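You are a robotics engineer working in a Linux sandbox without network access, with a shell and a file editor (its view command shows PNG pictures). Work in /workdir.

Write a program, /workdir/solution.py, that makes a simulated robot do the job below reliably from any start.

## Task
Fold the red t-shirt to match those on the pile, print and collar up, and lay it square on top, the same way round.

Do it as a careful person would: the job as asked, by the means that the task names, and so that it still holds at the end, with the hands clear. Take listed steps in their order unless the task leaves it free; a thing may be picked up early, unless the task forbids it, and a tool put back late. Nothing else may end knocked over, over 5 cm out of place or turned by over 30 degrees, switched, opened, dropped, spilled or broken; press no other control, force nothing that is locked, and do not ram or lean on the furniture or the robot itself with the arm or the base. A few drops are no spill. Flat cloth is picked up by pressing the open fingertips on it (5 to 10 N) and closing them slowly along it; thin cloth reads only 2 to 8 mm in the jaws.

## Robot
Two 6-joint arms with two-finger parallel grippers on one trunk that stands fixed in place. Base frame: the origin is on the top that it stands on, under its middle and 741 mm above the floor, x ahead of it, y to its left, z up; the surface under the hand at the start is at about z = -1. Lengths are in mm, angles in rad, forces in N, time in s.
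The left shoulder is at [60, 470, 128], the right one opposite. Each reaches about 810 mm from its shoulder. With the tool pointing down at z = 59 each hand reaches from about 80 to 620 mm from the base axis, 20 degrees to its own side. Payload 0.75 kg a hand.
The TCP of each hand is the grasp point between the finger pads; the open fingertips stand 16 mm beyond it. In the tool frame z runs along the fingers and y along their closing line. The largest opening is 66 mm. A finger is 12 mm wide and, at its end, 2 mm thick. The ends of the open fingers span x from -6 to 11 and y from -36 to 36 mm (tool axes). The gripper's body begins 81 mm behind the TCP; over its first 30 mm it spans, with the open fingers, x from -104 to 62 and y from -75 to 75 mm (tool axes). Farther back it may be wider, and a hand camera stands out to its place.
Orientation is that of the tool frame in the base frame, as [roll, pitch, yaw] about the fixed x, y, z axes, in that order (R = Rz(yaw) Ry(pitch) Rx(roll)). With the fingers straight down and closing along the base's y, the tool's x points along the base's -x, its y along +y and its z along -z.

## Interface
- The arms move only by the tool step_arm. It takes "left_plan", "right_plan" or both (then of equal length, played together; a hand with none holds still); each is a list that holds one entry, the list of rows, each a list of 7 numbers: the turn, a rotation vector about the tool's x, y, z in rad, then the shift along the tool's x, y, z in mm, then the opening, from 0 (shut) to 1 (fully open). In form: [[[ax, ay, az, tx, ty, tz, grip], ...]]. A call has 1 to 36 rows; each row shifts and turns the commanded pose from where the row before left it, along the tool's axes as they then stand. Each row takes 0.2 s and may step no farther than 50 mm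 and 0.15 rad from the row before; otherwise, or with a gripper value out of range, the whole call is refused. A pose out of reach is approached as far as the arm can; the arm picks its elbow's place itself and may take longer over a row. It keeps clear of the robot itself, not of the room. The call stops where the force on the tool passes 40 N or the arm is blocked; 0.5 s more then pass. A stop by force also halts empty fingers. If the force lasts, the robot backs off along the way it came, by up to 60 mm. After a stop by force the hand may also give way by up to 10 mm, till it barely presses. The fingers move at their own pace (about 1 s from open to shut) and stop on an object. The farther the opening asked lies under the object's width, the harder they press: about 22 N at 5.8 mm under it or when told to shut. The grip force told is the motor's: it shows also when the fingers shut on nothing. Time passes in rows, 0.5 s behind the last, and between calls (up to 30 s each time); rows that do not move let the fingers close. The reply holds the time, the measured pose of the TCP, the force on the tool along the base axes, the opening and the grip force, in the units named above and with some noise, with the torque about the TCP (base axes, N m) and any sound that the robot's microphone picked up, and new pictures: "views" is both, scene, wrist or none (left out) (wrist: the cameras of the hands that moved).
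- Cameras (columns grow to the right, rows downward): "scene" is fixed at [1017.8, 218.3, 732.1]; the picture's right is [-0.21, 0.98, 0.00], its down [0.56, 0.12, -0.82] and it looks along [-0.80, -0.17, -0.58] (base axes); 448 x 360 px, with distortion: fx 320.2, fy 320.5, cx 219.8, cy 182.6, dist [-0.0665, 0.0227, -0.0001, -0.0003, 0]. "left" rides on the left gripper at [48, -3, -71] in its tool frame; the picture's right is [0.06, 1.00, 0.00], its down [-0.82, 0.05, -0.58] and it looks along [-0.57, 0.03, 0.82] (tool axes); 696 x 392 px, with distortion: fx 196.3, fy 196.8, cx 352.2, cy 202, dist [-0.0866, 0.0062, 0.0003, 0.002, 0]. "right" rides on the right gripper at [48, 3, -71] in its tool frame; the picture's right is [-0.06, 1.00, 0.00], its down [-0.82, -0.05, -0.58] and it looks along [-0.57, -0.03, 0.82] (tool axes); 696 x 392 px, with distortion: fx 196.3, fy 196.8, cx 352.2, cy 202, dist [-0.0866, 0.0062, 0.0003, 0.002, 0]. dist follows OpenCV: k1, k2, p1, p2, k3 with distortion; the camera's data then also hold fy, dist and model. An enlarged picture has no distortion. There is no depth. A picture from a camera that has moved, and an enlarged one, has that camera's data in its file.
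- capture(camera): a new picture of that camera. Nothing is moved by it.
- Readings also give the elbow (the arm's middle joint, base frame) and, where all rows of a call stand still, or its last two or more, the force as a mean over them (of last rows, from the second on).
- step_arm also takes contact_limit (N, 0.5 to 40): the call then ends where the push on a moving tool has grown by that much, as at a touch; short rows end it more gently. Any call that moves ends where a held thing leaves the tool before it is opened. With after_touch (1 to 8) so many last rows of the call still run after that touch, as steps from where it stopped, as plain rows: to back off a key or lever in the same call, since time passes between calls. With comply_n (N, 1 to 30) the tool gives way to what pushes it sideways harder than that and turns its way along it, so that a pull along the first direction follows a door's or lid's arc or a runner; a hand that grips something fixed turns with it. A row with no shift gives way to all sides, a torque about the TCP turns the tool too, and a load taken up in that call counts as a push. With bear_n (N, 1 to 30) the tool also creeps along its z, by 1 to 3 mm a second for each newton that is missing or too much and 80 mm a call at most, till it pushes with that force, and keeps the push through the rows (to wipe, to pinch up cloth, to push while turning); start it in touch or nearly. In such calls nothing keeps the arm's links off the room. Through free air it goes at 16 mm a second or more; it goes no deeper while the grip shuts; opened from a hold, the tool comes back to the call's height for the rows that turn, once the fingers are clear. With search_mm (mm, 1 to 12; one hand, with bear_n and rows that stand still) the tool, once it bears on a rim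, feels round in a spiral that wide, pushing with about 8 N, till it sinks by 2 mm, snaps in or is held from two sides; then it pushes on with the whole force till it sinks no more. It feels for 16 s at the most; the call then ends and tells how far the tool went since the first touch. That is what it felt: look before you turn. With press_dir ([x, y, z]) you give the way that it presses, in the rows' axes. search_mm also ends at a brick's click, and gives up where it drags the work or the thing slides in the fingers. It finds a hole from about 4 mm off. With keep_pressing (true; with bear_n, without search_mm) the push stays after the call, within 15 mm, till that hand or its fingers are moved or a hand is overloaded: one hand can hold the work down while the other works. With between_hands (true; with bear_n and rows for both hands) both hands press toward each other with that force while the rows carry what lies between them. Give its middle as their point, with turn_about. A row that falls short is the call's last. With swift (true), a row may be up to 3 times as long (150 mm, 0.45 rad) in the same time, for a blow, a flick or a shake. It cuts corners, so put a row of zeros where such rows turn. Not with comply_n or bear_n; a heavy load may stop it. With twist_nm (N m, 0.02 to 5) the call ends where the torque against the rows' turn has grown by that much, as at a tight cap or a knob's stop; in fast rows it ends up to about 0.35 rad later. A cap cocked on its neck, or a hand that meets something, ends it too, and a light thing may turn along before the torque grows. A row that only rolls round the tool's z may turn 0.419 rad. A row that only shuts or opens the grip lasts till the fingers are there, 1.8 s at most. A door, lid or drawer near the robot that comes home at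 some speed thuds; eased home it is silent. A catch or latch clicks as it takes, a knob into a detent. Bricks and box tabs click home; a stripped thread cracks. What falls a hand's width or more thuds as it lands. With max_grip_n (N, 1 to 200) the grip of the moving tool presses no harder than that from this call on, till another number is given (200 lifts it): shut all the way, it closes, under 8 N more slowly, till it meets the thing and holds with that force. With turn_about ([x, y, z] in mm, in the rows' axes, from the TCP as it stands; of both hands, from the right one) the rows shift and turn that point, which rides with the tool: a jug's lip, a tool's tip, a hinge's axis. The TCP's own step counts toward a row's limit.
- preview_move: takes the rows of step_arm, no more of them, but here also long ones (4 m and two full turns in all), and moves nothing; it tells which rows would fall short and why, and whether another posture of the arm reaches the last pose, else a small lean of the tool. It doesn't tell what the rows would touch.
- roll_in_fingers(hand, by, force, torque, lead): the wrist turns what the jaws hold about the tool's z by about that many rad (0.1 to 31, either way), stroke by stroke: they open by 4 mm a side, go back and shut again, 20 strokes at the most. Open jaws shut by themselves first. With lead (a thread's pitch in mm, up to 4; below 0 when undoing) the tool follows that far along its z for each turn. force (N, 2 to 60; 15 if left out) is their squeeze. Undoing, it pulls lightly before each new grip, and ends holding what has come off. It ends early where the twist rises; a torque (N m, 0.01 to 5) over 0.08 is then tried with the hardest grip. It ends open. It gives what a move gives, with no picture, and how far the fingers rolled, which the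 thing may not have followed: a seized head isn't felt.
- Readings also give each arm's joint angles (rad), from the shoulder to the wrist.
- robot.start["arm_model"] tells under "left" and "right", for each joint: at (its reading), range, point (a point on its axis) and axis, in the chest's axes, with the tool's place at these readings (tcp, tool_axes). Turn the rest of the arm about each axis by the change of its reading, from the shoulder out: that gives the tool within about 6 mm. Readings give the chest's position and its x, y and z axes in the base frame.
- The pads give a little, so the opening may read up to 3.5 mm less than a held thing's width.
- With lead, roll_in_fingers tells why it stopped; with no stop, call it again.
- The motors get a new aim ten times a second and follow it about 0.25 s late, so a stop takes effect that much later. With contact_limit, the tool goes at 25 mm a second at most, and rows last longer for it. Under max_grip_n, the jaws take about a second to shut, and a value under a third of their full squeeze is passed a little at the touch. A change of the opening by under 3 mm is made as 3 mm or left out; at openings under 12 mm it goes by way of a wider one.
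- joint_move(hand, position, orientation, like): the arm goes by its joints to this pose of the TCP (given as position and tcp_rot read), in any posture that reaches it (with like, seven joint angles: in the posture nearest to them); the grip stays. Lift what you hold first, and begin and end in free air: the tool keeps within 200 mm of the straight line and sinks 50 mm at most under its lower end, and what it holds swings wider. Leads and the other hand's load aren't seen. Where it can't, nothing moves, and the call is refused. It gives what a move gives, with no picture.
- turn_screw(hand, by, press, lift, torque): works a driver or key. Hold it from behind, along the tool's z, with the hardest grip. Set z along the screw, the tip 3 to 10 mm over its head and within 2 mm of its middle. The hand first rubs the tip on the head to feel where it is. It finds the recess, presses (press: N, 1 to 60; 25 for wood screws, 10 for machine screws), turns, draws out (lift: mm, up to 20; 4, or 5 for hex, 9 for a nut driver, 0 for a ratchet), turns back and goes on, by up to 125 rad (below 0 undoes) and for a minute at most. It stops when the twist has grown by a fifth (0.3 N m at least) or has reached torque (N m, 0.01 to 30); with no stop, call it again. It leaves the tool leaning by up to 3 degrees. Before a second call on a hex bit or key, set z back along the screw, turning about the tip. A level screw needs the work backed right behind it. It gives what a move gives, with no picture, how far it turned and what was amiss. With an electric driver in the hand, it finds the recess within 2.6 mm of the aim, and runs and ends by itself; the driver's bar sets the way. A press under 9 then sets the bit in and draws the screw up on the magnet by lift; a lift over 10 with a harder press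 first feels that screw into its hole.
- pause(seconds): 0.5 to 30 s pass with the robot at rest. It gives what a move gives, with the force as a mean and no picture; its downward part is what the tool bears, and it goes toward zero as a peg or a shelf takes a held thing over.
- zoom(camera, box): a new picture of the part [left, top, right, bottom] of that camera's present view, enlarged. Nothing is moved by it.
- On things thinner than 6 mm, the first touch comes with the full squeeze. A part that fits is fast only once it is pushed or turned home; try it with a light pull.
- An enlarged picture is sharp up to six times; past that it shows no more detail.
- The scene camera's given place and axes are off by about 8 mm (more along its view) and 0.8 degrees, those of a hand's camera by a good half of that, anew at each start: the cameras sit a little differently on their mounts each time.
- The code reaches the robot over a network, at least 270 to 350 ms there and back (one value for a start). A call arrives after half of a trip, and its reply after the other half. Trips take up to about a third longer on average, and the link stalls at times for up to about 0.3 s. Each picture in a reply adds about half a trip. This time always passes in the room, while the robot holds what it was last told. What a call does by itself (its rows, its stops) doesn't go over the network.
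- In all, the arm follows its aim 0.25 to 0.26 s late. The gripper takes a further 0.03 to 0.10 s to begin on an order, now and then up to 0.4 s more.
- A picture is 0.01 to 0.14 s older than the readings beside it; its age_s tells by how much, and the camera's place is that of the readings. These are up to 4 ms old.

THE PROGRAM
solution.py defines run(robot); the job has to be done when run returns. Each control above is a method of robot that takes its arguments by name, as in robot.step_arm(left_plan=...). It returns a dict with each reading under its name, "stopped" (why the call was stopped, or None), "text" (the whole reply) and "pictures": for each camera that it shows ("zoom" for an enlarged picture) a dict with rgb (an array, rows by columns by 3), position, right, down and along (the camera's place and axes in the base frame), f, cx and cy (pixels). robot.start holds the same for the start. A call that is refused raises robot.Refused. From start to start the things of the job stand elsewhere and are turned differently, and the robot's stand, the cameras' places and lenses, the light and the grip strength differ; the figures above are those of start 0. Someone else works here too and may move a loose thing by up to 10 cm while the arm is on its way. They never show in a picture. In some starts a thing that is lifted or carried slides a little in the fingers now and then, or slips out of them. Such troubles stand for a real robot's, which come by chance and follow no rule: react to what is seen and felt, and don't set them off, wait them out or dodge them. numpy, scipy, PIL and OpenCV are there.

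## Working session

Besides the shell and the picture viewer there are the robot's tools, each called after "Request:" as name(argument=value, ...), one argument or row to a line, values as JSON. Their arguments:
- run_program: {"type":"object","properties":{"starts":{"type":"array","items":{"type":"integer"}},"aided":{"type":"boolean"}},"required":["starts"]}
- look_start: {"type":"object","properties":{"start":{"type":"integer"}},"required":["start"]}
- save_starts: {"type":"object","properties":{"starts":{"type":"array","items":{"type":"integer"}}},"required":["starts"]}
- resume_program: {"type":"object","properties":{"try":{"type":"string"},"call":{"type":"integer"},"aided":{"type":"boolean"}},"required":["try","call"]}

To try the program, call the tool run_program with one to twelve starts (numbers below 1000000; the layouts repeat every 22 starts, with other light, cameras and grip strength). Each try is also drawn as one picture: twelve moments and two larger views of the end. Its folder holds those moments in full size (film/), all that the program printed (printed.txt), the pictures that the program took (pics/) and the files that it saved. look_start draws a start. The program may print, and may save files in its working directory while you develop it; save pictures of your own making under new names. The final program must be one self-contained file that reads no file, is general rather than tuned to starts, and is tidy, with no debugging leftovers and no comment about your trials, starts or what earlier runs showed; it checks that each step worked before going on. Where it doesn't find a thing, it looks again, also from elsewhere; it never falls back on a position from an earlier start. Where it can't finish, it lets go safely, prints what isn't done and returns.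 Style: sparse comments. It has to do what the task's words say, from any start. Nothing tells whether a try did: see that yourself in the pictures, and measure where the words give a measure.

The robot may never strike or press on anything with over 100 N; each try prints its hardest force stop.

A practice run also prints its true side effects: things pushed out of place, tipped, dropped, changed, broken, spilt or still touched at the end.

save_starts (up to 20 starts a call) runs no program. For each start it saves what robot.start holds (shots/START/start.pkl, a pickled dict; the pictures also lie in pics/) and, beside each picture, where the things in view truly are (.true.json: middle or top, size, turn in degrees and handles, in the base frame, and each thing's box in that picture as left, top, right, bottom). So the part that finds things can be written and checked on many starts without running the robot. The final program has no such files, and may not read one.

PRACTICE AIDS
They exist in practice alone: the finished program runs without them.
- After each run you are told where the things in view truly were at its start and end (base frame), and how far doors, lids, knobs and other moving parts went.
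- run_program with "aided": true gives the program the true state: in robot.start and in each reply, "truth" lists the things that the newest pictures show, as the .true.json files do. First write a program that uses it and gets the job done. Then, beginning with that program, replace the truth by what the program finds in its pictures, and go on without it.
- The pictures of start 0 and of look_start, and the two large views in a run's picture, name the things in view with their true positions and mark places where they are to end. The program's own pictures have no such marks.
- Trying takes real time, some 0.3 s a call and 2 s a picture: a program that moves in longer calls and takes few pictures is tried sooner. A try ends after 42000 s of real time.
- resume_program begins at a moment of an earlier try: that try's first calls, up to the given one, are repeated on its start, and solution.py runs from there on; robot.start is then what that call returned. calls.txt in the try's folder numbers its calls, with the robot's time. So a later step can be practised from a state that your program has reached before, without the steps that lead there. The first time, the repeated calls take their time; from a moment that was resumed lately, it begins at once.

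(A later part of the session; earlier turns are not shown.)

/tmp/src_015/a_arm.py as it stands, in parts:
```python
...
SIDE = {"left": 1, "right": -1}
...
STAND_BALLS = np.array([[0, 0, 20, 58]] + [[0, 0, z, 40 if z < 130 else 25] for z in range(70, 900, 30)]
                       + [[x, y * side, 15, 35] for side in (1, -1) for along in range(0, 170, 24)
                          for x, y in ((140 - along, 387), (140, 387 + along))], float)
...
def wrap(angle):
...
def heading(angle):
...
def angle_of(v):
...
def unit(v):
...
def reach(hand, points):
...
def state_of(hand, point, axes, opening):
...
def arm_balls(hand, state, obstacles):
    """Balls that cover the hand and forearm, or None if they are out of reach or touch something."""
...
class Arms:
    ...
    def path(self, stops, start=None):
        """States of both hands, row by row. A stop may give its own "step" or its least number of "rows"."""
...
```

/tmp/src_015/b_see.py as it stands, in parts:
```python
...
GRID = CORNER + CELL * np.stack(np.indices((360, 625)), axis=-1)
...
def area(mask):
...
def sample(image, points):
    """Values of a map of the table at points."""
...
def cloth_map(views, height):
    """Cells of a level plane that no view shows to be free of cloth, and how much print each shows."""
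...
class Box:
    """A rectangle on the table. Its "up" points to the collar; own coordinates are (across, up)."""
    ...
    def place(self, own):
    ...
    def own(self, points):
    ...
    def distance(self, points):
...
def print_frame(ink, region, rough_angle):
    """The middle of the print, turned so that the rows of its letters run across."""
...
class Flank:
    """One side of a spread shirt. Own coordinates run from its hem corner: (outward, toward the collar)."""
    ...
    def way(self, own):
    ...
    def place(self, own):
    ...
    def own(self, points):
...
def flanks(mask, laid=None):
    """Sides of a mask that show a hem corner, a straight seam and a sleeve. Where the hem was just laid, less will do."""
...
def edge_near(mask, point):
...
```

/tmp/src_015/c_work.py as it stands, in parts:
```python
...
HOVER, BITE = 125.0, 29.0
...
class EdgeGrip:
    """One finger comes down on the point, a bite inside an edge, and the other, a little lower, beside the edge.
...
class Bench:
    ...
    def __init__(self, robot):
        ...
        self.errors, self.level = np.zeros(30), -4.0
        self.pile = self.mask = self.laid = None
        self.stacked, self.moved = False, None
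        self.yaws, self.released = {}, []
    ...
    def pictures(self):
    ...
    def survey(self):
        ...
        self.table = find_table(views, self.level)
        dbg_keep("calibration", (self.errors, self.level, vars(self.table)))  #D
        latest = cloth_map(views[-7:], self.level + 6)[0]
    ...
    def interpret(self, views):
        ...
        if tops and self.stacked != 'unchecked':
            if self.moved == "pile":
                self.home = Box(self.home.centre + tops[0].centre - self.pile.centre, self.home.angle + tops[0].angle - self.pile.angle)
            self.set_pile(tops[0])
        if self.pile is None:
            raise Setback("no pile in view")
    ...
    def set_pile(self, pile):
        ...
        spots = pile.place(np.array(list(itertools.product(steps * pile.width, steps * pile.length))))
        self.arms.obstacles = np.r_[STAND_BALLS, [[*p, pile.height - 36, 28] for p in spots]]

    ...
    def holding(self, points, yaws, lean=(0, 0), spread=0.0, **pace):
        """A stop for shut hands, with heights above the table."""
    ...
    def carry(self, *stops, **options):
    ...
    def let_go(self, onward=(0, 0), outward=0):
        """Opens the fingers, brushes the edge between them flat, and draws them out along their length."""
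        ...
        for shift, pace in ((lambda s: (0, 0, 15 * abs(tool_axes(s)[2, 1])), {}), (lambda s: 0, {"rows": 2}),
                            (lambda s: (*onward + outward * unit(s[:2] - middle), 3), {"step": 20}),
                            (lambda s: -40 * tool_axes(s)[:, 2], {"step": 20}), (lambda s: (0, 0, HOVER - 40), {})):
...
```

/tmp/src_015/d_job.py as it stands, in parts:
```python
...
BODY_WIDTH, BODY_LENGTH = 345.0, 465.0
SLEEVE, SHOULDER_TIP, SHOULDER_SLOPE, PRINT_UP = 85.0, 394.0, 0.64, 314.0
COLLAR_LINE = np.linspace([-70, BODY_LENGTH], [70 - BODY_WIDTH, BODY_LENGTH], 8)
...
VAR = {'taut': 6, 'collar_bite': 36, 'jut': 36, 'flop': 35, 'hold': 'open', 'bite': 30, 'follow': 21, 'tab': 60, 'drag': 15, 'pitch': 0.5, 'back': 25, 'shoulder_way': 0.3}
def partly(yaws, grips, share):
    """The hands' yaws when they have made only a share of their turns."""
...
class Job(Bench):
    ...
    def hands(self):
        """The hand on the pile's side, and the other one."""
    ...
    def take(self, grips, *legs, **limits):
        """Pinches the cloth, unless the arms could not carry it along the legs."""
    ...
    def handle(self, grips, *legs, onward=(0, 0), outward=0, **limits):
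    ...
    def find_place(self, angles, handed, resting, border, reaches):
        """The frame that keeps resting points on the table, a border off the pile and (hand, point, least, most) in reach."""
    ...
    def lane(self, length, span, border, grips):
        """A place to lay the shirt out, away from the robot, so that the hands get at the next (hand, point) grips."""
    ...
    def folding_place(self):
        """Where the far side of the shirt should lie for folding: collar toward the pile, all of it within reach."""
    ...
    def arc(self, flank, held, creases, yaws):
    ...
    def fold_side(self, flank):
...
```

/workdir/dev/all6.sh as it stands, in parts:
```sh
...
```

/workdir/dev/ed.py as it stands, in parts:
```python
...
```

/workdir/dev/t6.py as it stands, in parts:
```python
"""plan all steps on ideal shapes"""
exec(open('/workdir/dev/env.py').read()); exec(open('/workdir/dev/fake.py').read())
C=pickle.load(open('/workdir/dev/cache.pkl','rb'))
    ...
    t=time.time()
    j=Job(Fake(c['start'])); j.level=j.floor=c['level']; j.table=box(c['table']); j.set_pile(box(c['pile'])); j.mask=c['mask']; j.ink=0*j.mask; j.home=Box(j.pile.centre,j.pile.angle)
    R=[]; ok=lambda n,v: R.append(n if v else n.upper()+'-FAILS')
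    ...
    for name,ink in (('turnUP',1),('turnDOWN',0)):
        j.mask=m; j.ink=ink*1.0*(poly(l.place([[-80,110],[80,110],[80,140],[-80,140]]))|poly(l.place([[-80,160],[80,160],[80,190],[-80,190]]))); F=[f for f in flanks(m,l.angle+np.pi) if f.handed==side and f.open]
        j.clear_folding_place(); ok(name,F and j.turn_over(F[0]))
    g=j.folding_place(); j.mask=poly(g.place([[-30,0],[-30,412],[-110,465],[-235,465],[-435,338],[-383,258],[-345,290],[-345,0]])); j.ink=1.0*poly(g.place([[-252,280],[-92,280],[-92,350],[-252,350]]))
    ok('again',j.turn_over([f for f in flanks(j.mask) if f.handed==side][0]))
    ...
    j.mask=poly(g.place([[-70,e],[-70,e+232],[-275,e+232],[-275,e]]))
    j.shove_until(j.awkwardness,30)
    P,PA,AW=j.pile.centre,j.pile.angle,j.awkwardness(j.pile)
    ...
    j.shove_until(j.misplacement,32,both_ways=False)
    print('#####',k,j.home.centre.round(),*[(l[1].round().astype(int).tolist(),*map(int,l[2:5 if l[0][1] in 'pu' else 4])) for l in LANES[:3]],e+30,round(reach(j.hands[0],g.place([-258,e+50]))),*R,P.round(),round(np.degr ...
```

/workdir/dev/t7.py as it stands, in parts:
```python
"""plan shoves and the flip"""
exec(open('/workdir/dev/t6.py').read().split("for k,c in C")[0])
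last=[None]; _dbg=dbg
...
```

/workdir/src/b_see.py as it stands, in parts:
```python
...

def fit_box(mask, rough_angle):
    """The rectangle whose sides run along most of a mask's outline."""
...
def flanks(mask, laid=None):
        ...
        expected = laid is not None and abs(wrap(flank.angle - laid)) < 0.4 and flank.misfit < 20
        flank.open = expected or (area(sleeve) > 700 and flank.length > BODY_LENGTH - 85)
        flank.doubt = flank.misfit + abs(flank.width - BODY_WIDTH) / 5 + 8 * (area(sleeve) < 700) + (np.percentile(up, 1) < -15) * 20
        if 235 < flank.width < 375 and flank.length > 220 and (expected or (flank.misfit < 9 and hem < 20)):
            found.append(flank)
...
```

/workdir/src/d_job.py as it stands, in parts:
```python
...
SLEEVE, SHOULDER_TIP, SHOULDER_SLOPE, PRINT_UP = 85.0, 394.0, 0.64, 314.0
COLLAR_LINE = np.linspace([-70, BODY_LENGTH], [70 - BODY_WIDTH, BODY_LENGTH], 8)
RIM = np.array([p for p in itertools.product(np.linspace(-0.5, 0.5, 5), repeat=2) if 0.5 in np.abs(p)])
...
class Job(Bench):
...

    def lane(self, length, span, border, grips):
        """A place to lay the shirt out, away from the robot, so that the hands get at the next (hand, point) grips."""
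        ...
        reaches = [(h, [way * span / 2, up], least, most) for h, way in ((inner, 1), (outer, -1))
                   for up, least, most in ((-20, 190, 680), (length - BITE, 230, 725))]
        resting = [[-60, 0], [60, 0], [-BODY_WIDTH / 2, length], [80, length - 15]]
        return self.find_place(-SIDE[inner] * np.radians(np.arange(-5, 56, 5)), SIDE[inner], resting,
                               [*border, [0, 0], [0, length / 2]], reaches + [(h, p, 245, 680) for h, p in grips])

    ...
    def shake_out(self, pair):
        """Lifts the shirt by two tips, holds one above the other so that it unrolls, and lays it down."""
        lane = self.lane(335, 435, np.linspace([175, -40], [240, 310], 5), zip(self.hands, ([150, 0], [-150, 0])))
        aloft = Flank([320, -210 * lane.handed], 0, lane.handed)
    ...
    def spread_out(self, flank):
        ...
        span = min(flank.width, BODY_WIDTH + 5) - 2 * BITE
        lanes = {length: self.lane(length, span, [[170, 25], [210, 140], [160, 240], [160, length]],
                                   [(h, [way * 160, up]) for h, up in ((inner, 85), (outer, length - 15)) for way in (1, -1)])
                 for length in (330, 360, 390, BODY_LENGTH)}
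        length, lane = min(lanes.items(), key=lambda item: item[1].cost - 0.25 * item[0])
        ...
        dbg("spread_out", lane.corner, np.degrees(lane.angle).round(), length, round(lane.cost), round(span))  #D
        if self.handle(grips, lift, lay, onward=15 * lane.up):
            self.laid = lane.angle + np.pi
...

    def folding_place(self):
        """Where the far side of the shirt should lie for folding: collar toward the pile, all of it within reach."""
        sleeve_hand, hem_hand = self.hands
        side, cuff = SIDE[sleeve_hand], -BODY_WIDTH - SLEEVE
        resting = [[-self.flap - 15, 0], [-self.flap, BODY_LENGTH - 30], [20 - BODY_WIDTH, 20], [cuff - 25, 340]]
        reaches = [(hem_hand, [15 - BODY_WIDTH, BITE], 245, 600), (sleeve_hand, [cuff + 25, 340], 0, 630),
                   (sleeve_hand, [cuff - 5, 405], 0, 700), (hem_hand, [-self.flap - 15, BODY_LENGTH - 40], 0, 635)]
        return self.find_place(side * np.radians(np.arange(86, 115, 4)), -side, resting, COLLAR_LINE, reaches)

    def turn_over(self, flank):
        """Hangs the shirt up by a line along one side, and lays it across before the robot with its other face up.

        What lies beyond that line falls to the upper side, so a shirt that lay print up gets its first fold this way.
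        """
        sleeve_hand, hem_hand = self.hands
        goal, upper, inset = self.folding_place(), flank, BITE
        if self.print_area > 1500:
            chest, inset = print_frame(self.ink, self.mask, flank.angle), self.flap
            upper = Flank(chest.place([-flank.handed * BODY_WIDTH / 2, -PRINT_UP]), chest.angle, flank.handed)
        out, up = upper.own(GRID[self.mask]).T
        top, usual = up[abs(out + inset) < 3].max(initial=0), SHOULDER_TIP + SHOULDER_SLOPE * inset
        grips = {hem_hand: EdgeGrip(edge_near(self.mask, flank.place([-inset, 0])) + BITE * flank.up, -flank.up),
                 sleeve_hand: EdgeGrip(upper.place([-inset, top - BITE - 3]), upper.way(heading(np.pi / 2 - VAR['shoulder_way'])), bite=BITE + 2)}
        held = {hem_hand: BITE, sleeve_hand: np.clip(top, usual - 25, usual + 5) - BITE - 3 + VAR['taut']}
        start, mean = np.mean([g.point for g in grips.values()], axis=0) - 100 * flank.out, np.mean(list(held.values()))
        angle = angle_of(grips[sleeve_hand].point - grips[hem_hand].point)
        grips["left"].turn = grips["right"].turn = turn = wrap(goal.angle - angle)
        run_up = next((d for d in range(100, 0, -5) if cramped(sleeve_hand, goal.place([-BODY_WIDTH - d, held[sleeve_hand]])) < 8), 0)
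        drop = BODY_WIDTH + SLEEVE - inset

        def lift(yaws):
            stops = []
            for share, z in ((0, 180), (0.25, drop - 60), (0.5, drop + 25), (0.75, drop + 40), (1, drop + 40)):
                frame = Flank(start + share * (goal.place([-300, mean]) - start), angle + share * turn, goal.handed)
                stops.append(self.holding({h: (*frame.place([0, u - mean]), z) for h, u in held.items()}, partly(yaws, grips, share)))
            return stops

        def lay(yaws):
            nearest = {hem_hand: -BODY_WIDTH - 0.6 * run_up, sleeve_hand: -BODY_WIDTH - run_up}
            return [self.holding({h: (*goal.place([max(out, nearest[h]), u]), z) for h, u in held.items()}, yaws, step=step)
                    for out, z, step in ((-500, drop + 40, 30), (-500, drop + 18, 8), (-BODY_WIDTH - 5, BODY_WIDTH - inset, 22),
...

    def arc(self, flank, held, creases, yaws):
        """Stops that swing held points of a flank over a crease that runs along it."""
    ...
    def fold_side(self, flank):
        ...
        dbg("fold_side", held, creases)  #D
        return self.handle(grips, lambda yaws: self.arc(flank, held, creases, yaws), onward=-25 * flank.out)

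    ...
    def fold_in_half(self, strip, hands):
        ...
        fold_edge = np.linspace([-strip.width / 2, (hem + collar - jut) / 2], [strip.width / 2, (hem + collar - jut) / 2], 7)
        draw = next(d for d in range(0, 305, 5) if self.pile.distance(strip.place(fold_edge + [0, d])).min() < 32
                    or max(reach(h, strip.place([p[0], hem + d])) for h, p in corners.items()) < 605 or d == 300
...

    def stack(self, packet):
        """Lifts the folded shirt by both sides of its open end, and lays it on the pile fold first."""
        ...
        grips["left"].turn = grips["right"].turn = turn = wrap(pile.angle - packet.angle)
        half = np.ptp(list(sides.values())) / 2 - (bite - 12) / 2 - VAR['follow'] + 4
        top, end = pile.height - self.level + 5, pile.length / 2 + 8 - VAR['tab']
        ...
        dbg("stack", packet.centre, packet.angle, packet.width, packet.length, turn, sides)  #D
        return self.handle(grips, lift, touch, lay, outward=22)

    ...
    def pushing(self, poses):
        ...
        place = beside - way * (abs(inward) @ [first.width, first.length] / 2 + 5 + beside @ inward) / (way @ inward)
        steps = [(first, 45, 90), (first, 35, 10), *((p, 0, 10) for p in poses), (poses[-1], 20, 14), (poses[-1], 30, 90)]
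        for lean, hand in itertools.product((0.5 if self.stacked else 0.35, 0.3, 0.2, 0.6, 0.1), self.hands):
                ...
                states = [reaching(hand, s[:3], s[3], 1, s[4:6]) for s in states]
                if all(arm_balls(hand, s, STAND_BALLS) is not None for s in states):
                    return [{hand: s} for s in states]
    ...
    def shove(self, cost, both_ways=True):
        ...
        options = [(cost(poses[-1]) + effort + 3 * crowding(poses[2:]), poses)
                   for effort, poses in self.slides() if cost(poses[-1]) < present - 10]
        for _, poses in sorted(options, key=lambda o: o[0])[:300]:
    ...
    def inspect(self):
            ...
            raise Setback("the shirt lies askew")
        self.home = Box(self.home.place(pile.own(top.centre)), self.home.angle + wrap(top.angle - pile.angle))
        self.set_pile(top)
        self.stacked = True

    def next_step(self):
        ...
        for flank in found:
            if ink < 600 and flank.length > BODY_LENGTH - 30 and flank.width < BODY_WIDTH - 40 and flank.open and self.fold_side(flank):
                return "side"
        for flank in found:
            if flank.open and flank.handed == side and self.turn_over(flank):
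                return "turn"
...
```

View /workdir/pics/a.png

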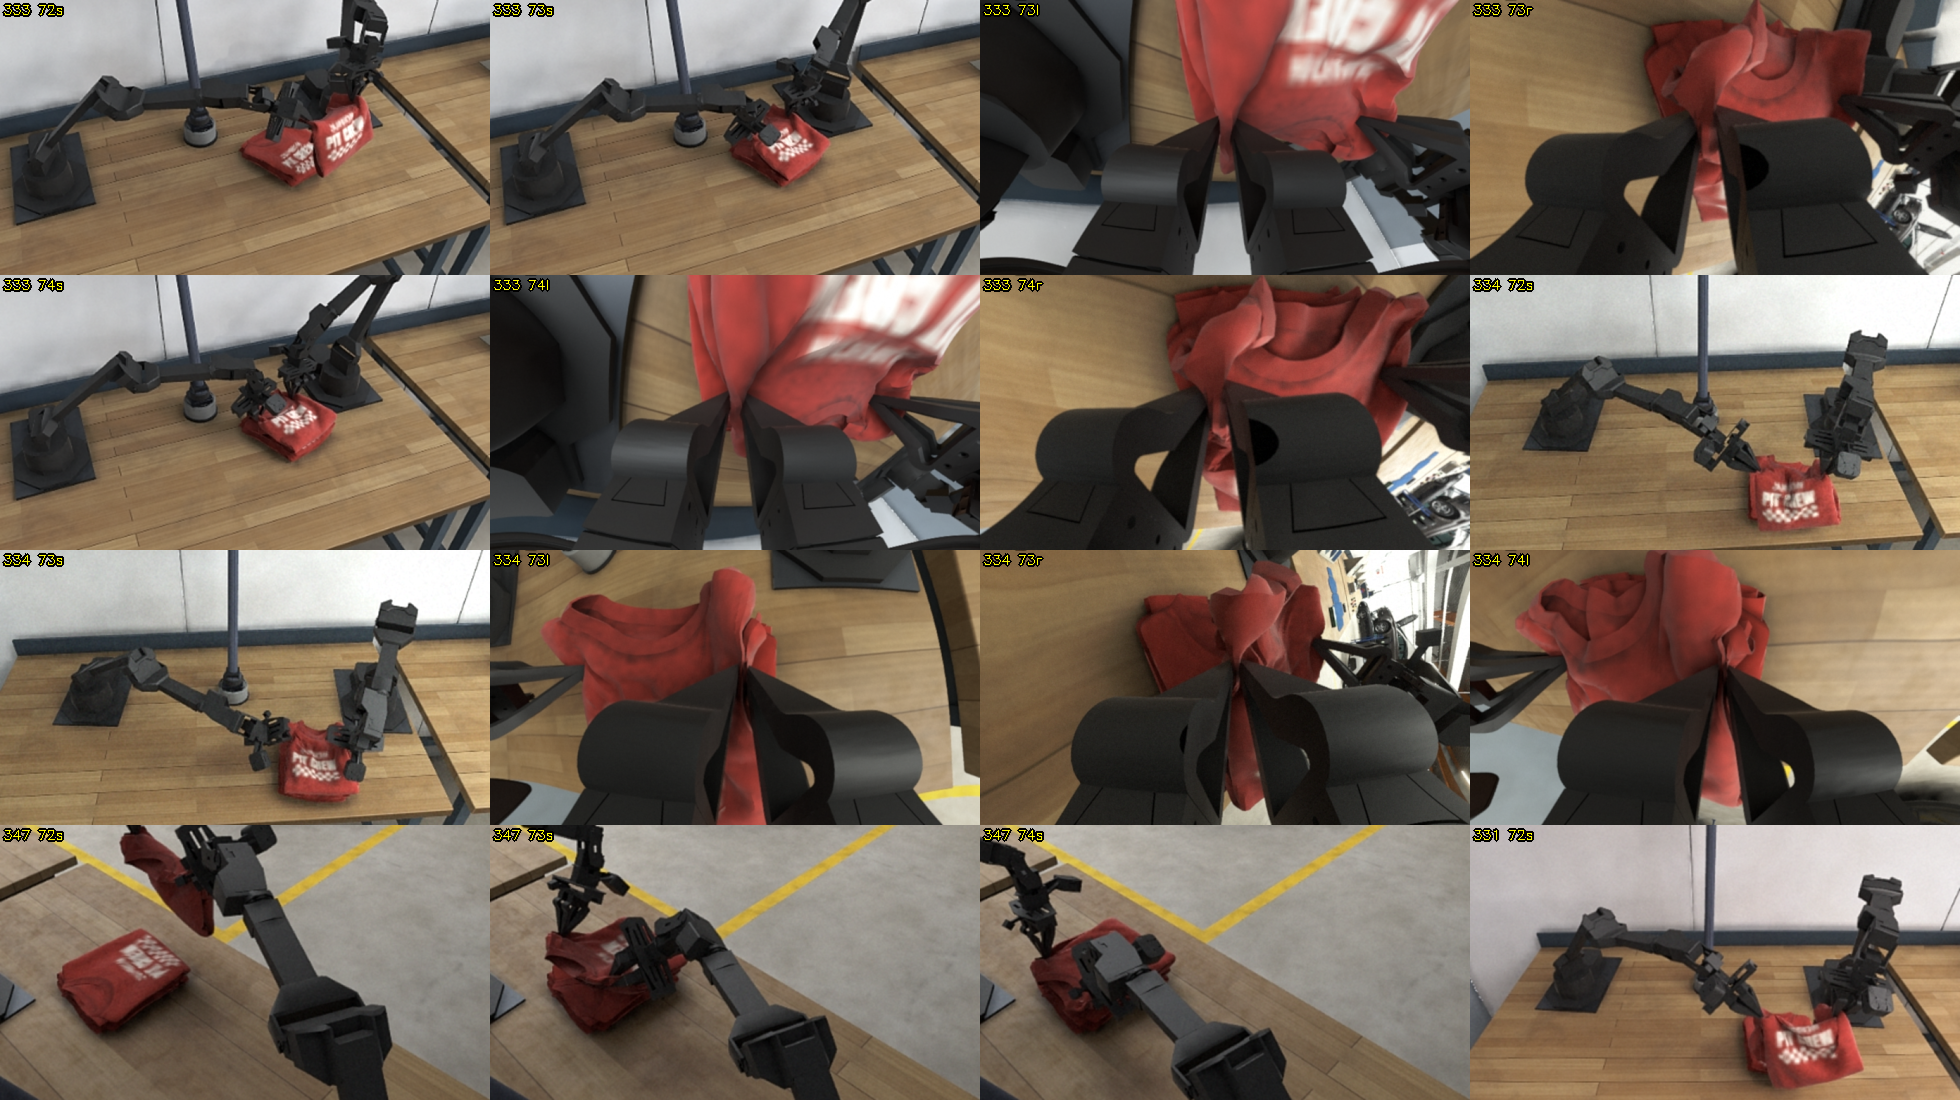

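```bash
cd /workdir && cat > /tmp/p.py <<'EOF'
exec(open('/workdir/dev/ed.py').read())
# wall
sub(B,'''def fit_box(mask, rough_angle):''','''def is_walled(views, table, height):
    """Whether the dark skirting of a wall, rather than the floor, shows past the table's far edge."""
    inner, outer = (table.place(np.linspace([-400, table.length / 2 + d], [400, table.length / 2 + d], 41)) for d in (-25, 18))
    darker = []
    for v in views:
        grey, wood, _ = v.from_above(height, v.grey, v.wood)
        darker += list((sample(grey, outer) < sample(grey, inner) - 0.2)[(sample(wood, inner) > 0.9) & (sample(grey, outer) > 1)])
    return sum(darker) >= len(darker) / 2


def fit_box(mask, rough_angle):''')
sub(C,'''        dbg_keep("calibration",''','''        if is_walled(views, self.table, self.level):
            self.fixed = np.r_[STAND_BALLS, [[*self.table.place([0, self.table.length / 2 + 10 + 1e5]), 0, 1e5]]]
            dbg("walled")  #D
        dbg_keep("calibration",''')
sub(C,'''        self.pile = self.mask = self.laid = None
''','''        self.fixed = STAND_BALLS
        self.pile = self.mask = self.laid = None
''')
sub(C,'np.r_[STAND_BALLS, [[*p, pile.height','np.r_[self.fixed, [[*p, pile.height')
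sub(D,'arm_balls(hand, s, STAND_BALLS)','arm_balls(hand, s, self.fixed)')
sub(C,'''unit(s[:2] - middle), 3), {"step": 20}),''','''unit(s[:2] - middle), VAR['rise']), {"step": 16}),''')
block(D,'VAR = {','\n',"VAR = {'taut': 24, 'collar_bite': 36, 'jut': 58, 'flop': 45, 'bite': 38, 'follow': 15, 'tab': 75, 'drag': 15, 'pitch': 0.5, 'back': 10, 'shoulder_way': 0.3, 'rise': 8, 'pull': 60, 'roll': 100, 'wide': 8, 'collar_wide': 4}")
# lanes
sub(D,'(length - BITE, 230, 725))]','(length - BITE, 230, farthest))]')
sub(D,'def lane(self, length, span, border, grips):','def lane(self, length, span, farthest, border, grips):')
sub(D,'[-BODY_WIDTH / 2, length], [80, length - 15]]','[-150, length - 5], [150, length - 5]]')
sub(D,'[(h, p, 245, 680) for h, p in grips]','[(h, p, 245, 660) for h, p in grips]')
sub(D,'self.lane(335, 435, np','self.lane(320, 435, 725, np')
sub(D,'''        lanes = {length: self.lane(length, span, [[170, 25], [210, 140], [160, 240], [160, length]],
                                   [(h, [way * 160, up]) for h, up in ((inner, 85), (outer, length - 15)) for way in (1, -1)])
''','''        lanes = {length: self.lane(length, span, 660, [[170, 25], [210, 140], [160, 240], [160, length]],
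                                   [(inner, [105, 25]), (outer, [120, length - 15])])
''')
sub(D,'onward=15 * lane.up','onward=40 * lane.up')
block(D,'    def folding_place(self):','    def arc(self','''    def folding_place(self):
        """Where the near crease should lie for folding: collar toward the pile, all later grips within reach."""
        sleeve_hand, hem_hand = self.hands
        side, seam = SIDE[sleeve_hand], self.flap - BODY_WIDTH
        resting = [[0, 0], [0, BODY_LENGTH - 25], [seam + 15, 15], [seam - SLEEVE + 35, 340]]
        reaches = [(hem_hand, [0, 0], 190, 600), (sleeve_hand, [0, BODY_LENGTH - 50], 245, 600),
                   (hem_hand, [seam + 15, BITE], 245, 600), (sleeve_hand, [seam - SLEEVE + 25, 335], 0, 615),
                   (hem_hand, [15 - self.strip_width, BODY_LENGTH - 40], 0, 625), (sleeve_hand, [-15, 210], 0, 600)]
        return self.find_place(side * np.radians(np.arange(86, 111, 4)), side, resting, COLLAR_LINE, reaches)

    def turn_over(self, flank):
        """Hangs the shirt up by a line along one side, and lays it toward the robot with its other face up.

        What lies beyond that line falls to the upper side, so a shirt that lay print up gets its first fold this way.
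        """
        sleeve_hand, hem_hand = self.hands
        goal, upper, inset = self.folding_place(), flank, BITE
        if self.print_area > 1500:
            chest, inset = print_frame(self.ink, self.mask, flank.angle), self.flap
            upper = Flank(chest.place([-flank.handed * BODY_WIDTH / 2, -PRINT_UP]), chest.angle, flank.handed)
        out, up = upper.own(GRID[self.mask]).T
        top, usual = up[abs(out + inset) < 3].max(initial=0), SHOULDER_TIP + SHOULDER_SLOPE * inset
        grips = {hem_hand: EdgeGrip(edge_near(self.mask, flank.place([-inset, 0])) + BITE * flank.up, -flank.up),
                 sleeve_hand: EdgeGrip(upper.place([-inset, top - BITE - 3]), upper.way(heading(np.pi / 2 - VAR['shoulder_way'])), bite=BITE + 2)}
        held = {hem_hand: BITE - 10, sleeve_hand: np.clip(top, usual - 15, usual + 3) - BITE - 13 + VAR['taut']}
        start, mean = np.mean([g.point for g in grips.values()], axis=0) - 100 * flank.out, np.mean(list(held.values()))
        angle = angle_of(grips[sleeve_hand].point - grips[hem_hand].point)
        grips["left"].turn = grips["right"].turn = turn = wrap(goal.angle - angle)
        body = BODY_WIDTH - inset
        drop = body + SLEEVE

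        def lift(yaws):
            stops = []
            for share, z in ((0, 180), (0.25, drop - 60), (0.5, drop + 25), (0.75, drop + 35), (1, drop + 35)):
                frame = Flank(start + share * (goal.place([-200, mean]) - start), angle + share * turn, goal.handed)
                stops.append(self.holding({h: (*frame.place([0, (u - mean) * min(0.94 + share / 8, 1)]), z) for h, u in held.items()},
                                          partly(yaws, grips, share)))
            return stops

        def lay(yaws):
            return [self.holding({h: (*goal.place([-away, u]), z) for h, u in held.items()}, yaws, step=step)
                    for away, z, step in ((drop + pull, drop + 35, 30), (drop + pull, drop + 12, 8), (body + pull, body, 22),
                                          (85, 80, 35), (0, 16, 25))]

        for pull in range(VAR['pull'], -60, -20):
            dbg("turn_over", inset, goal.corner, np.degrees(goal.angle).round(), round(goal.cost), pull, round(top))  #D
            if self.handle(grips, lift, lay, outward=25):
                self.laid = goal.angle
                return True
        return False

''')
sub(D,'COLLAR_LINE = np.linspace([-70, BODY_LENGTH], [70 - BODY_WIDTH, BODY_LENGTH], 8)','COLLAR_LINE = np.r_[np.linspace([0, BODY_LENGTH - 10], [-200, BODY_LENGTH - 10], 5), [[-260, 410], [-330, 370]]]')
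sub(D,'onward=-25 * flank.out','onward=-38 * flank.out')
sub(D,'if flank.open and flank.handed == side and','if flank.open and flank.handed == -side and')
sub(D,'flank.width < BODY_WIDTH - 40 and flank.open and','flank.width < BODY_WIDTH - 40 and flank.neat and')
sub(B,'''        flank.open = expected or (area(sleeve) > 700 and flank.length > BODY_LENGTH - 85)
''','''        whole, straight = area(sleeve) > 700 and flank.length > BODY_LENGTH - 85, flank.misfit < 9 and hem < 20
        flank.open, flank.neat = expected or whole, whole and straight
''')
sub(B,'(expected or (flank.misfit < 9 and hem < 20))','(expected or straight)')
block(D,'        draw = next(d for d in range(0, 305, 5)','    def stack(self','''        draw = next(d for d in range(0, 355, 5) if self.pile.distance(strip.place(fold_edge + [0, d])).min() < 32
                    or max(reach(h, strip.place([p[0], hem + d])) for h, p in corners.items()) < 550 or d == 350
                    or max(reach(h, strip.place(p + [0, d - 170])) for h, p in corners.items()) > 750 and d > 150)
        wide = 1 + VAR['collar_wide'] / 85

        def at(neck, z, yaws, aside, lean):
            """A stop for the neck's place along the strip, were it to lie level."""
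            return self.holding({h: (*strip.place([wide * p[0] + aside, neck + collar - p[1] + VAR['collar_bite']]), z) for h, p in corners.items()},
                                yaws, lean * strip.up, step=30)

        def lift(yaws):
            return [self.holding({h: (*strip.place(p + [0, up - VAR['collar_bite']]), z) for h, p in corners.items()}, yaws, step=32)
                    for up, z in ((0, 100), (draw - 125, 225))]

        def lay(yaws, end=hem + draw, aside=0):
            return [at(end - jut + back, z, yaws, aside * (1 - back / 290), lean)
                    for back, z, lean in ((265, VAR['roll'] + 10, 0), (110, VAR['roll'], 0.1), (25, 60, 0.2), (0, 27, 0.3))]

        dbg("fold_in_half", strip.centre.round(), round(strip.width), round(strip.length), collar, corners, draw, jut)  #D
        if not self.take(grips, lift, lay):
            return False
        self.carry(*lift(self.yaws), views="both")
        across, up = strip.own(GRID[cloth_map(self.pictures(), self.level + 8)[0]]).T
        near_hem, end, aside = (abs(across) < strip.width / 2 + 35) & (abs(up - hem - draw) < 90), hem + draw, 0
        if area(near_hem) > 3000:
            end = np.percentile(up[near_hem], 4)
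            sides = np.percentile(across[near_hem & (up < end + 50)], [2, 98])
            aside = sides.mean() - wide * np.mean(near_first) if abs(np.ptp(sides) - strip.width) < 30 else 0
        dbg("hem end", hem + draw, end, aside)  #D
        dbg_map("drawn", self.pictures(), self.level + 8, [cloth_map(self.pictures(), self.level + 8)[0]], [strip.place([[-120, end], [120, end]])])  #D
        self.carry(*lay(self.yaws, end, aside))
        self.let_go(-VAR['flop'] * strip.up)
        return True

''')
sub(D,"half = np.ptp(list(sides.values())) / 2 - (bite - 12) / 2 - VAR['follow'] + 4","half = self.strip_width / 2 - (bite - 12) / 2 - VAR['follow'] + VAR['wide']")
sub(D,'lift, touch, lay, outward=22','lift, touch, lay, outward=28')
sub(D,'steps = [(first, 45, 90), (first, 35, 10),','steps = [(first, 55, 90), (first, 45, 10),')
# tracking the pile under the shirt
sub(D,'''        self.home = Box(self.home.place(pile.own(top.centre)), self.home.angle + wrap(top.angle - pile.angle))
        self.set_pile(top)
''','''        self.under_top = Box(top.own(pile.centre), wrap(pile.angle - top.angle), pile.width, pile.length)
        self.pile.height, self.pile.mask = top.height, top.mask
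        self.set_pile(pile)
''')
sub(C,'''            if self.moved == "pile":
                self.home = Box(self.home.centre + tops[0].centre - self.pile.centre, self.home.angle + tops[0].angle - self.pile.angle)
            self.set_pile(tops[0])
''','''            pile = top = tops[0]
            if self.stacked:
                pile = Box(top.place(self.under_top.centre), top.angle + self.under_top.angle, self.pile.width, self.pile.length)
                pile.height, pile.mask, pile.print = top.height, top.mask, top.print
            if self.moved == "pile":
                self.home = Box(self.home.centre + pile.centre - self.pile.centre, self.home.angle + pile.angle - self.pile.angle)
            self.set_pile(pile)
''')
T='/workdir/dev/t6.py'
sub(T,"if f.handed==side and f.open]","if f.handed==-side and f.open]")
block(T,"    g=j.folding_place(); j.mask=poly(g.place([[-30,0]","    j.shove_until(j.awk",'''    g=j.folding_place(); g=Flank(g.place([30,0]),g.angle,g.handed); j.mask=poly(g.place([[-30,0],[-30,412],[-110,465],[-235,465],[-435,338],[-383,258],[-345,290],[-345,0]])); j.ink=1.0*poly(g.place([[-252,280],[-92,280],[-92,350],[-252,350]]))
    ok('again',j.turn_over([f for f in flanks(j.mask) if f.handed==-side][0]))
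    g=j.folding_place(); g=Flank(g.place([70,0]),g.angle,g.handed)
    j.mask=poly(g.place([[-75,0],[-75,442],[-110,465],[-235,465],[-435,338],[-383,258],[-345,290],[-345,0]]))
    ok('side',j.fold_side([f for f in flanks(j.mask) if f.open][0]))
    j.mask=poly(g.place([[-70,0],[-70,440],[-110,465],[-235,465],[-275,440],[-275,0]]))
    ok('half',any(j.fold_in_half(fit_box(j.mask,side*np.pi/2),hs) for hs in (j.hands,j.hands[::-1])))
    e=LANES[-1][-2]-55
    j.mask=poly(g.place([[-70,e],[-70,e+240],[-275,e+240],[-275,e]]))
''')
sub(T,"e+30,round(reach(j.hands[0],g.place([-258,e+50])))","e+55,round(reach(j.hands[0],g.place([-87,e+50])))")
sub(T,"j.table=box(c['table']);","j.table=box(c['table']); j.fixed=np.r_[STAND_BALLS,[[*j.table.place([0,j.table.length/2+10+1e5]),0,1e5]]] if c['pile']['centre'][1]<0 else STAND_BALLS;")
EOF
python3 /tmp/p.py; sh dev/all6.sh; python3 - <<'EOF'
exec(open('/workdir/dev/env.py').read())
print([round(min(min(o['left_elbow'][0],o['right_elbow'][0]) for n,w,k,o in load(os.path.basename(d)) if o and 'left_elbow' in o)) for d in sorted(glob.glob('runs/015_*'))])
EOF
```

```text
##### 110 [289. 250.] ([202, -60], -25, 3) ([142, -82], -10, 390, 9) ([172, -338], 94, 36, 60) 225 598 shake spread turnUP turnDOWN again side HALF-FAILS stack [289. 250.] 169 0 0 149.8 8
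##### 111 [ 267. -225.] ([232, 98], 25, 6) ([142, 90], 10, 390, 14) ([180, 338], -94, 49, 60) 215 609 push SHAKE-FAILS spread turnUP turnDOWN AGAIN-FAILS side HALF-FAILS stack push [ 297. -222.] -2 28 9 131.4 10
OUT OF REACH left [184.   7.  35.]
OUT OF REACH left [180.   8.  36.]
OUT OF REACH left [146.  35. 158.]
##### 113 [394. 347.] ([202, -8], -25, 0) ([142, -38], -15, 390, 8) ([188, -330], 98, 13, 60) 265 551 shake spread turnUP turnDOWN again side half push push push stack push [380. 233.] -199 20 3 208.4 13
##### 114 [318. 112.] ([158, -68], -10, 7) ([142, -52], -15, 330, 5) ([195, -338], 98, 22, 60) 240 585 push shake spread turnUP turnDOWN AGAIN-FAILS side HALF-FAILS stack push [304. 262.] 180 27 1 152.1 10
OUT OF REACH left [166.  -3.  60.]
OUT OF REACH left [164.  -2.  62.]
OUT OF REACH left [174.  43. 171.]
##### 116 [192. 261.] ([172, -90], 0, 11) ([142, -75], -15, 330, 5) ([188, -338], 98, 24, 60) 235 588 shake spread turnUP turnDOWN again side HALF-FAILS push stack [169. 242.] -159 9 31 156.1 9
OUT OF REACH left [168.  -4.  58.]
OUT OF REACH left [166.  -2.  61.]
OUT OF REACH left [176.  43. 170.]
##### 117 [355. 222.] ([195, -52], -25, 2) ([135, -68], -10, 390, 8) ([195, -338], 98, 19, 60) 245 580 push shake spread turnUP turnDOWN AGAIN-FAILS side HALF-FAILS push stack push [298. 262.] -188 11 28 151.4 12
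##### 119 [ 212. -262.] ([240, 45], 25, 2) ([135, 60], 10, 390, 8) ([195, 338], -98, 21, 60) 245 580 shake spread turnUP turnDOWN again side HALF-FAILS push push stack push [ 363. -237.] 25 17 30 185.9 12
##### 121 [322. 454.] ([202, -8], -25, 0) ([142, -38], -15, 390, 8) ([195, -338], 98, 15, 60) 275 550 shake spread turnUP turnDOWN again side half push push push stack push [309. 259.] 174 13 2 207.9 14
##### 122 [352. 446.] ([202, -8], -25, 0) ([142, -38], -15, 390, 8) ([195, -338], 98, 16, 60) 275 550 shake spread turnUP turnDOWN again side half push push push stack push [302. 267.] 175 18 9 210.5 14
OUT OF REACH right [167.   3.  64.]
OUT OF REACH right [166.   2.  67.]
OUT OF REACH right [176. -42. 176.]
##### 123 [ 199. -198.] ([202, 52], 25, 2) ([135, 68], 10, 390, 8) ([195, 338], -98, 22, 60) 240 585 push shake spread turnUP turnDOWN AGAIN-FAILS side HALF-FAILS push push stack push [ 362. -237.] 19 25 9 169.9 13
##### 128 [295. 276.] ([188, -75], -20, 4) ([135, -75], -10, 390, 9) ([195, -338], 98, 19, 60) 250 575 shake spread turnUP turnDOWN again side half push stack push [243. 247.] -171 10 9 178.9 10
##### 129 [276. 197.] ([158, -75], -10, 7) ([142, -68], -15, 330, 5) ([195, -338], 98, 22, 60) 240 585 push shake spread turnUP turnDOWN again side HALF-FAILS push stack push push [232. 242.] -169 0 11 185.6 11
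##### 14 [225. 198.] ([135, -68], -10, 11) ([128, -60], -10, 330, 7) ([195, -338], 98, 20, 60) 240 585 push shake spread turnUP turnDOWN again side HALF-FAILS stack push [291. 278.] 166 30 1 172.8 10
##### 16 [351. 289.] ([188, -38], -20, 2) ([135, -60], -10, 390, 8) ([195, -338], 98, 15, 60) 260 565 shake spread turnUP turnDOWN AGAIN-FAILS side half push stack push [336. 262.] 166 26 1 173.2 11
##### 5 [261. 221.] ([158, -82], -15, 10) ([150, -82], -15, 330, 5) ([172, -338], 94, 37, 60) 225 598 push shake spread turnUP turnDOWN again side HALF-FAILS stack [263. 236.] -180 0 17 158.9 10
##### 61 [334. 327.] ([172, -15], -15, 3) ([135, -60], -10, 360, 7) ([195, -338], 98, 15, 60) 275 550 shake spread turnUP turnDOWN again side half push push push stack push [289. 273.] 173 19 10 206.7 14
[-38, -50, -36, -37, -40, -43, -37, -37, -37, -43, -38, -39]
```

```bash
cd /workdir && cat dev/fake.py; python3 dev/t6.py 114 -v | cut -c1-260 | tail -n +9; python3 dev/t6.py 113 -v | cut -c1-260 | tail -n +9
```

```text
"""A stand-in robot: follows rows exactly, checks their limits, replays pictures of nothing."""
class Fake:
    class Refused(Exception): pass
    def __init__(self, start):
        self.start = start; self.t = 0; self.o = dict(start)
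        self.pose = {h: (np.array(start[h + "_position"], float), Rotation.from_euler("xyz", start[h + "_tcp_rot"]).as_matrix()) for h in HANDS}
    def step_arm(self, **kw):
        o = dict(self.o, stopped=None, text="", pictures={})
        k = 3 if kw.get("swift") else 1
        for h in HANDS:
            if h + "_plan" not in kw: continue
            p, R = self.pose[h]
            for r in kw[h + "_plan"][0]:
                assert np.linalg.norm(r[:3]) <= .15 * k and np.linalg.norm(r[3:6]) <= 50 * k, r
                p = p + R @ r[3:6]; R = R @ Rotation.from_rotvec(r[:3]).as_matrix()
                q = inverse(h, state_of(h, p + 16 * R[:, 2], R, 0))
                if q is None: print("OUT OF REACH", h, p.round())
                else: m = -SIDE[h]; o[h + "_joint angles"] = list(np.insert(q * [m, 1, 1, m, 1, m], 2, 0))
            self.pose[h] = p, R; n = len(kw[h + "_plan"][0])
            o[h + "_position"] = list(p); o[h + "_tcp_rot"] = list(Rotation.from_matrix(R).as_euler("xyz")); o[h + "_gripper_width"] = max(3, r[6] * 66)
        self.t += n * .2 + .85; o["t"] = round(self.t, 1); self.o = o
        return o
plan 0.94 0 [] {'right': [488.91, -0.46, -3.57, 1.33, 0.04, 0.4, 0.62], 'left': [225.3, 71.51, -3.57, 1.03, 0.05, -0.03, 0.65]}
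turn_over 67.41483178434993 [ 195.  -337.5] 98.0 22 60 439
no plan (0, [('right', [438.0, -273.0], 123), ('left', [382.0, 101.0], 0)])
turn_over 67.41483178434993 [ 195.  -337.5] 98.0 22 40 439
no plan (0, [('right', [438.0, -273.0], 123), ('left', [382.0, 101.0], 0)])
turn_over 67.41483178434993 [ 195.  -337.5] 98.0 22 20 439
no plan (0, [('right', [438.0, -273.0], 123), ('left', [382.0, 101.0], 0)])
turn_over 67.41483178434993 [ 195.  -337.5] 98.0 22 0 439
no plan (0, [('right', [438.0, -273.0], 123), ('left', [382.0, 101.0], 0)])
turn_over 67.41483178434993 [ 195.  -337.5] 98.0 22 -20 439
no plan (0, [('right', [438.0, -273.0], 123), ('left', [382.0, 101.0], 0)])
turn_over 67.41483178434993 [ 195.  -337.5] 98.0 22 -40 439
no plan (0, [('right', [438.0, -273.0], 123), ('left', [382.0, 101.0], 0)])
fold_side {'right': array([-30.114727  ,  29.06342897]), 'left': array([ 50.98653613, 333.0680012 ])} {'right': np.float64(-70.10204727389936), 'left': np.float64(-71.17928262734239)}
plan 0.65 0 [] {'right': [455.14, -273.66, -3.57, -1.43, -0.06, -0.01, 0.62], 'left': [496.87, 33.02, -3.57, 1.71, -0.02, -0.31, 0.7]}
fold_in_half [265. -94.] 207 467 232.21702805033289 {'left': array([-85.09602094, 219.92986871]), 'right': array([ 85.51103484, 219.59527136])} 240 58
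no plan (0, [('left', [155.0, 76.0], 77), ('right', [324.0, 100.0], 0)])
fold_in_half [265. -94.] 207 467 232.21702805033289 {'right': array([-85.09602094, 219.92986871]), 'left': array([ 85.51103484, 219.59527136])} 240 58
no plan (0, [('right', [155.0, 76.0], 11), ('left', [324.0, 100.0], 0)])
stack [254.37732929 -21.26657372] -1.4311699866353502 208.4423120348969 242.37909078698775 -1.7104226669544431 {'left': np.float64(102.80871196962407), 'right': np.float64(-102.84187266349628)}
plan 0.28 0 [] {'left': [171.7, -78.26, -3.57, -1.43, 0.2, 0.03, 0.76], 'right': [349.6, -53.25, -3.57, 1.71, -0.2, -0.03, 0.76]}
shove {'left': array([293.20198586, 369.58516822,   6.43384389,   1.57079633,   0.        ,  -0.5       ,   1.        ])} 151 1 [319. 113.] 174.0
##### 114 [318. 112.] ([158, -68], -10, 7) ([142, -52], -15, 330, 5) ([195, -338], 98, 22, 60) 240 585 push shake spread turnUP turnDOWN AGAIN-FAILS side HALF-FAILS stack push [304. 262.] 180 27 1 152.1 11
turn_over 71.06097083882928 [ 187.5 -330. ] 98.0 13 60 442
plan 0.13 0 [] {'right': [428.79, -286.59, -5.67, 0.14, -0.01, 0.06, 0.62], 'left': [373.76, 132.19, -5.67, -0.16, -0.01, -0.06, 0.65]}
fold_side {'right': array([-30.114727  ,  29.06342897]), 'left': array([ 50.98653613, 333.0680012 ])} {'right': np.float64(-77.39432538285806), 'left': np.float64(-78.47156073630109)}
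plan 0.65 0 [] {'right': [447.64, -266.16, -5.67, -1.43, -0.06, -0.01, 0.62], 'left': [489.37, 40.52, -5.67, 1.71, -0.02, -0.31, 0.7]}
OUT OF REACH left [184.   7.  35.]
OUT OF REACH left [180.   8.  36.]
fold_in_half [257. -86.] 207 467 232.21702805033289 {'left': array([-85.09602094, 219.92986871]), 'right': array([ 85.51103484, 219.59527136])} 265 58
plan 3.01 0 [] {'left': [143.89, 107.73, -5.67, -3.0, 0.5, 0.01, 0.73], 'right': [306.51, 130.24, -5.67, 0.4, 0.58, 0.18, 0.75]}
OUT OF REACH left [146.  35. 158.]
hem end 31.66929046322639 31.66929046322639 0
shove {'left': array([416.21000327, 466.37777592,   4.32582109,   1.9385389 ,   0.12582845,  -0.32659945,   1.        ])} 231 56 [396. 258.] -199.0
shove {'left': array([460.23965465, 345.80857986,   4.32582109,   1.23918377,  -0.11394885,  -0.3309315 ,   1.        ])} 55 36 [387. 246.] -199.0
shove {'left': array([435.69224533, 339.1619822 ,   4.32582109,   1.23918377,  -0.11394885,  -0.3309315 ,   1.        ])} 36 20 [380. 233.] -199.0
stack [243.12267071  11.26657372] -1.4311699866353502 208.4423120348969 242.37909078698775 -2.0420352248333655 {'left': np.float64(103.33007498798474), 'right': np.float64(-103.37688358957492)}
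plan 0.28 0 [] {'left': [159.93, -45.85, -5.67, -1.43, 0.2, 0.03, 0.76], 'right': [338.88, -20.7, -5.67, 1.71, -0.2, -0.03, 0.76]}
shove {'left': array([376.72231378, 124.20053105,   4.32582109,  -1.90240888,   0.16278408,   0.47275929,   1.        ])} 131 3 [395. 350.] -159.0
##### 113 [394. 347.] ([202, -8], -25, 0) ([142, -38], -15, 390, 8) ([188, -330], 98, 13, 60) 265 551 shake spread turnUP turnDOWN again side half push push push stack push [380. 233.] -199 20 3 208.4 13
```

```bash
cd /workdir && cat > /tmp/p.py <<'EOF'
exec(open('/workdir/dev/ed.py').read())
sub(D,'335], 0, 615),','335], 0, 660),')
sub(D,'BODY_LENGTH - 40], 0, 625), (sleeve_hand, [-15, 210], 0, 600)]','BODY_LENGTH - 25], 0, 570), (sleeve_hand, [-15, 280], 0, 600)]')
sub(D,'< 550 or d == 350','< 585 or d == 350')
sub(D,'if cost(poses[-1]) < present - 10]','if cost(poses[-1]) < present - 18]')
sub('/workdir/dev/fake.py','print("OUT OF REACH", h, p.round())','print("OUT OF REACH", h, state_of(h, p + 16 * R[:, 2], R, 0).round(2), np.round(o[h + "_joint angles"], 2))')
EOF
python3 /tmp/p.py; sh dev/all6.sh
```

```text
##### 110 [289. 250.] ([202, -60], -25, 3) ([142, -82], -10, 390, 9) ([240, -412], 102, 36, 60) 285 621 shake spread turnUP turnDOWN again side half stack [289. 250.] 169 0 0 168.5 8
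##### 111 [ 267. -225.] ([232, 98], 25, 6) ([142, 90], 10, 390, 14) ([240, 412], -102, 35, 60) 270 636 push SHAKE-FAILS spread turnUP turnDOWN again side half stack push [ 297. -222.] -2 28 9 163.9 9
##### 113 [394. 347.] ([202, -8], -25, 0) ([142, -38], -15, 390, 8) ([240, -412], 102, 31, 60) 320 586 shake spread turnUP turnDOWN again side half push stack push [167. 232.] -165 1 22 191.1 10
##### 114 [318. 112.] ([158, -68], -10, 7) ([142, -52], -15, 330, 5) ([240, -412], 102, 36, 60) 310 596 push shake spread turnUP turnDOWN again side half stack push [304. 262.] 180 27 1 190.9 10
##### 116 [192. 261.] ([172, -90], 0, 11) ([142, -75], -15, 330, 5) ([240, -412], 102, 36, 60) 315 591 shake spread turnUP turnDOWN again side half push stack [169. 242.] -159 9 31 178.8 10
##### 117 [355. 222.] ([195, -52], -25, 2) ([135, -68], -10, 390, 8) ([240, -412], 102, 34, 60) 315 591 push shake spread turnUP turnDOWN again side half push stack push [298. 262.] -188 11 28 195.4 11
no plan (1806, [('left', [516.0, -17.0], 14), ('right', [229.0, -65.0], 129)]) 
   [0.1 0.1] stop 6 ['left hit'] {'left': [687.0, 298.1, 432.8, 0.1, 1.2, -0.3], 'right': [612.0, -54.6, 432.8, 0.1, 1.1, 0.8]} 
   [0.1 3. ] stop 6 ['left hit'] {'left': [687.0, 298.1, 432.8, 0.1, 1.2, -0.3], 'right': [612.0, -54.6, 432.8, 3.0, 1.1, 0.8]} 
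   [0.1 0.6] stop 6 ['left hit'] {'left': [687.0, 298.1, 432.8, 0.1, 1.2, -0.3], 'right': [612.0, -54.6, 432.8, 0.6, 1.1, 0.8]} 
   [ 0.3 -0.2] stop 6 ['left hit'] {'left': [687.0, 298.1, 432.8, 0.3, 1.2, -0.3], 'right': [612.0, -54.6, 432.8, -0.2, 1.1, 0.8]}
##### 119 [ 212. -262.] ([240, 45], 25, 2) ([135, 60], 10, 390, 8) ([240, 412], -102, 36, 60) 320 586 shake spread turnUP turnDOWN again side half push push stack push [ 366. -235.] 31 10 20 201.0 39
##### 121 [322. 454.] ([202, -8], -25, 0) ([142, -38], -15, 390, 8) ([240, -412], 102, 35, 60) 320 586 shake spread turnUP turnDOWN again side half push stack push [311. 259.] 174 14 1 196.1 11
##### 122 [352. 446.] ([202, -8], -25, 0) ([142, -38], -15, 390, 8) ([232, -412], 102, 39, 60) 320 584 shake spread turnUP turnDOWN again side half push stack push [302. 273.] 170 22 1 193.5 11
##### 123 [ 199. -198.] ([202, 52], 25, 2) ([135, 68], 10, 390, 8) ([240, 412], -102, 34, 60) 305 601 push shake spread turnUP turnDOWN again side half push push stack push [ 332. -229.] 14 18 11 205.3 12
##### 128 [295. 276.] ([188, -75], -20, 4) ([135, -75], -10, 390, 9) ([240, -412], 102, 35, 60) 320 586 shake spread turnUP turnDOWN again side half push stack push [243. 247.] -171 10 9 186.1 10
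##### 129 [276. 197.] ([158, -75], -10, 7) ([142, -68], -15, 330, 5) ([240, -412], 102, 35, 60) 315 591 push shake spread turnUP turnDOWN again side half push stack push push [232. 242.] -169 0 11 209.5 12
##### 14 [225. 198.] ([135, -68], -10, 11) ([128, -60], -10, 330, 7) ([225, -405], 102, 41, 60) 305 590 push shake spread turnUP turnDOWN again side half stack push [291. 278.] 166 30 1 187.1 10
##### 16 [351. 289.] ([188, -38], -20, 2) ([135, -60], -10, 390, 8) ([240, -412], 102, 35, 60) 320 586 shake spread turnUP turnDOWN again side half push stack push [340. 260.] 166 25 1 190.1 10
##### 5 [261. 221.] ([158, -82], -15, 10) ([150, -82], -15, 330, 5) ([240, -412], 102, 35, 60) 280 626 push shake spread turnUP turnDOWN again side half stack [263. 236.] -180 0 17 177.6 9
##### 61 [334. 327.] ([172, -15], -15, 3) ([135, -60], -10, 360, 7) ([232, -412], 102, 37, 60) 320 584 shake spread turnUP turnDOWN again side half push stack push [313. 256.] 173 9 1 190.5 11
```

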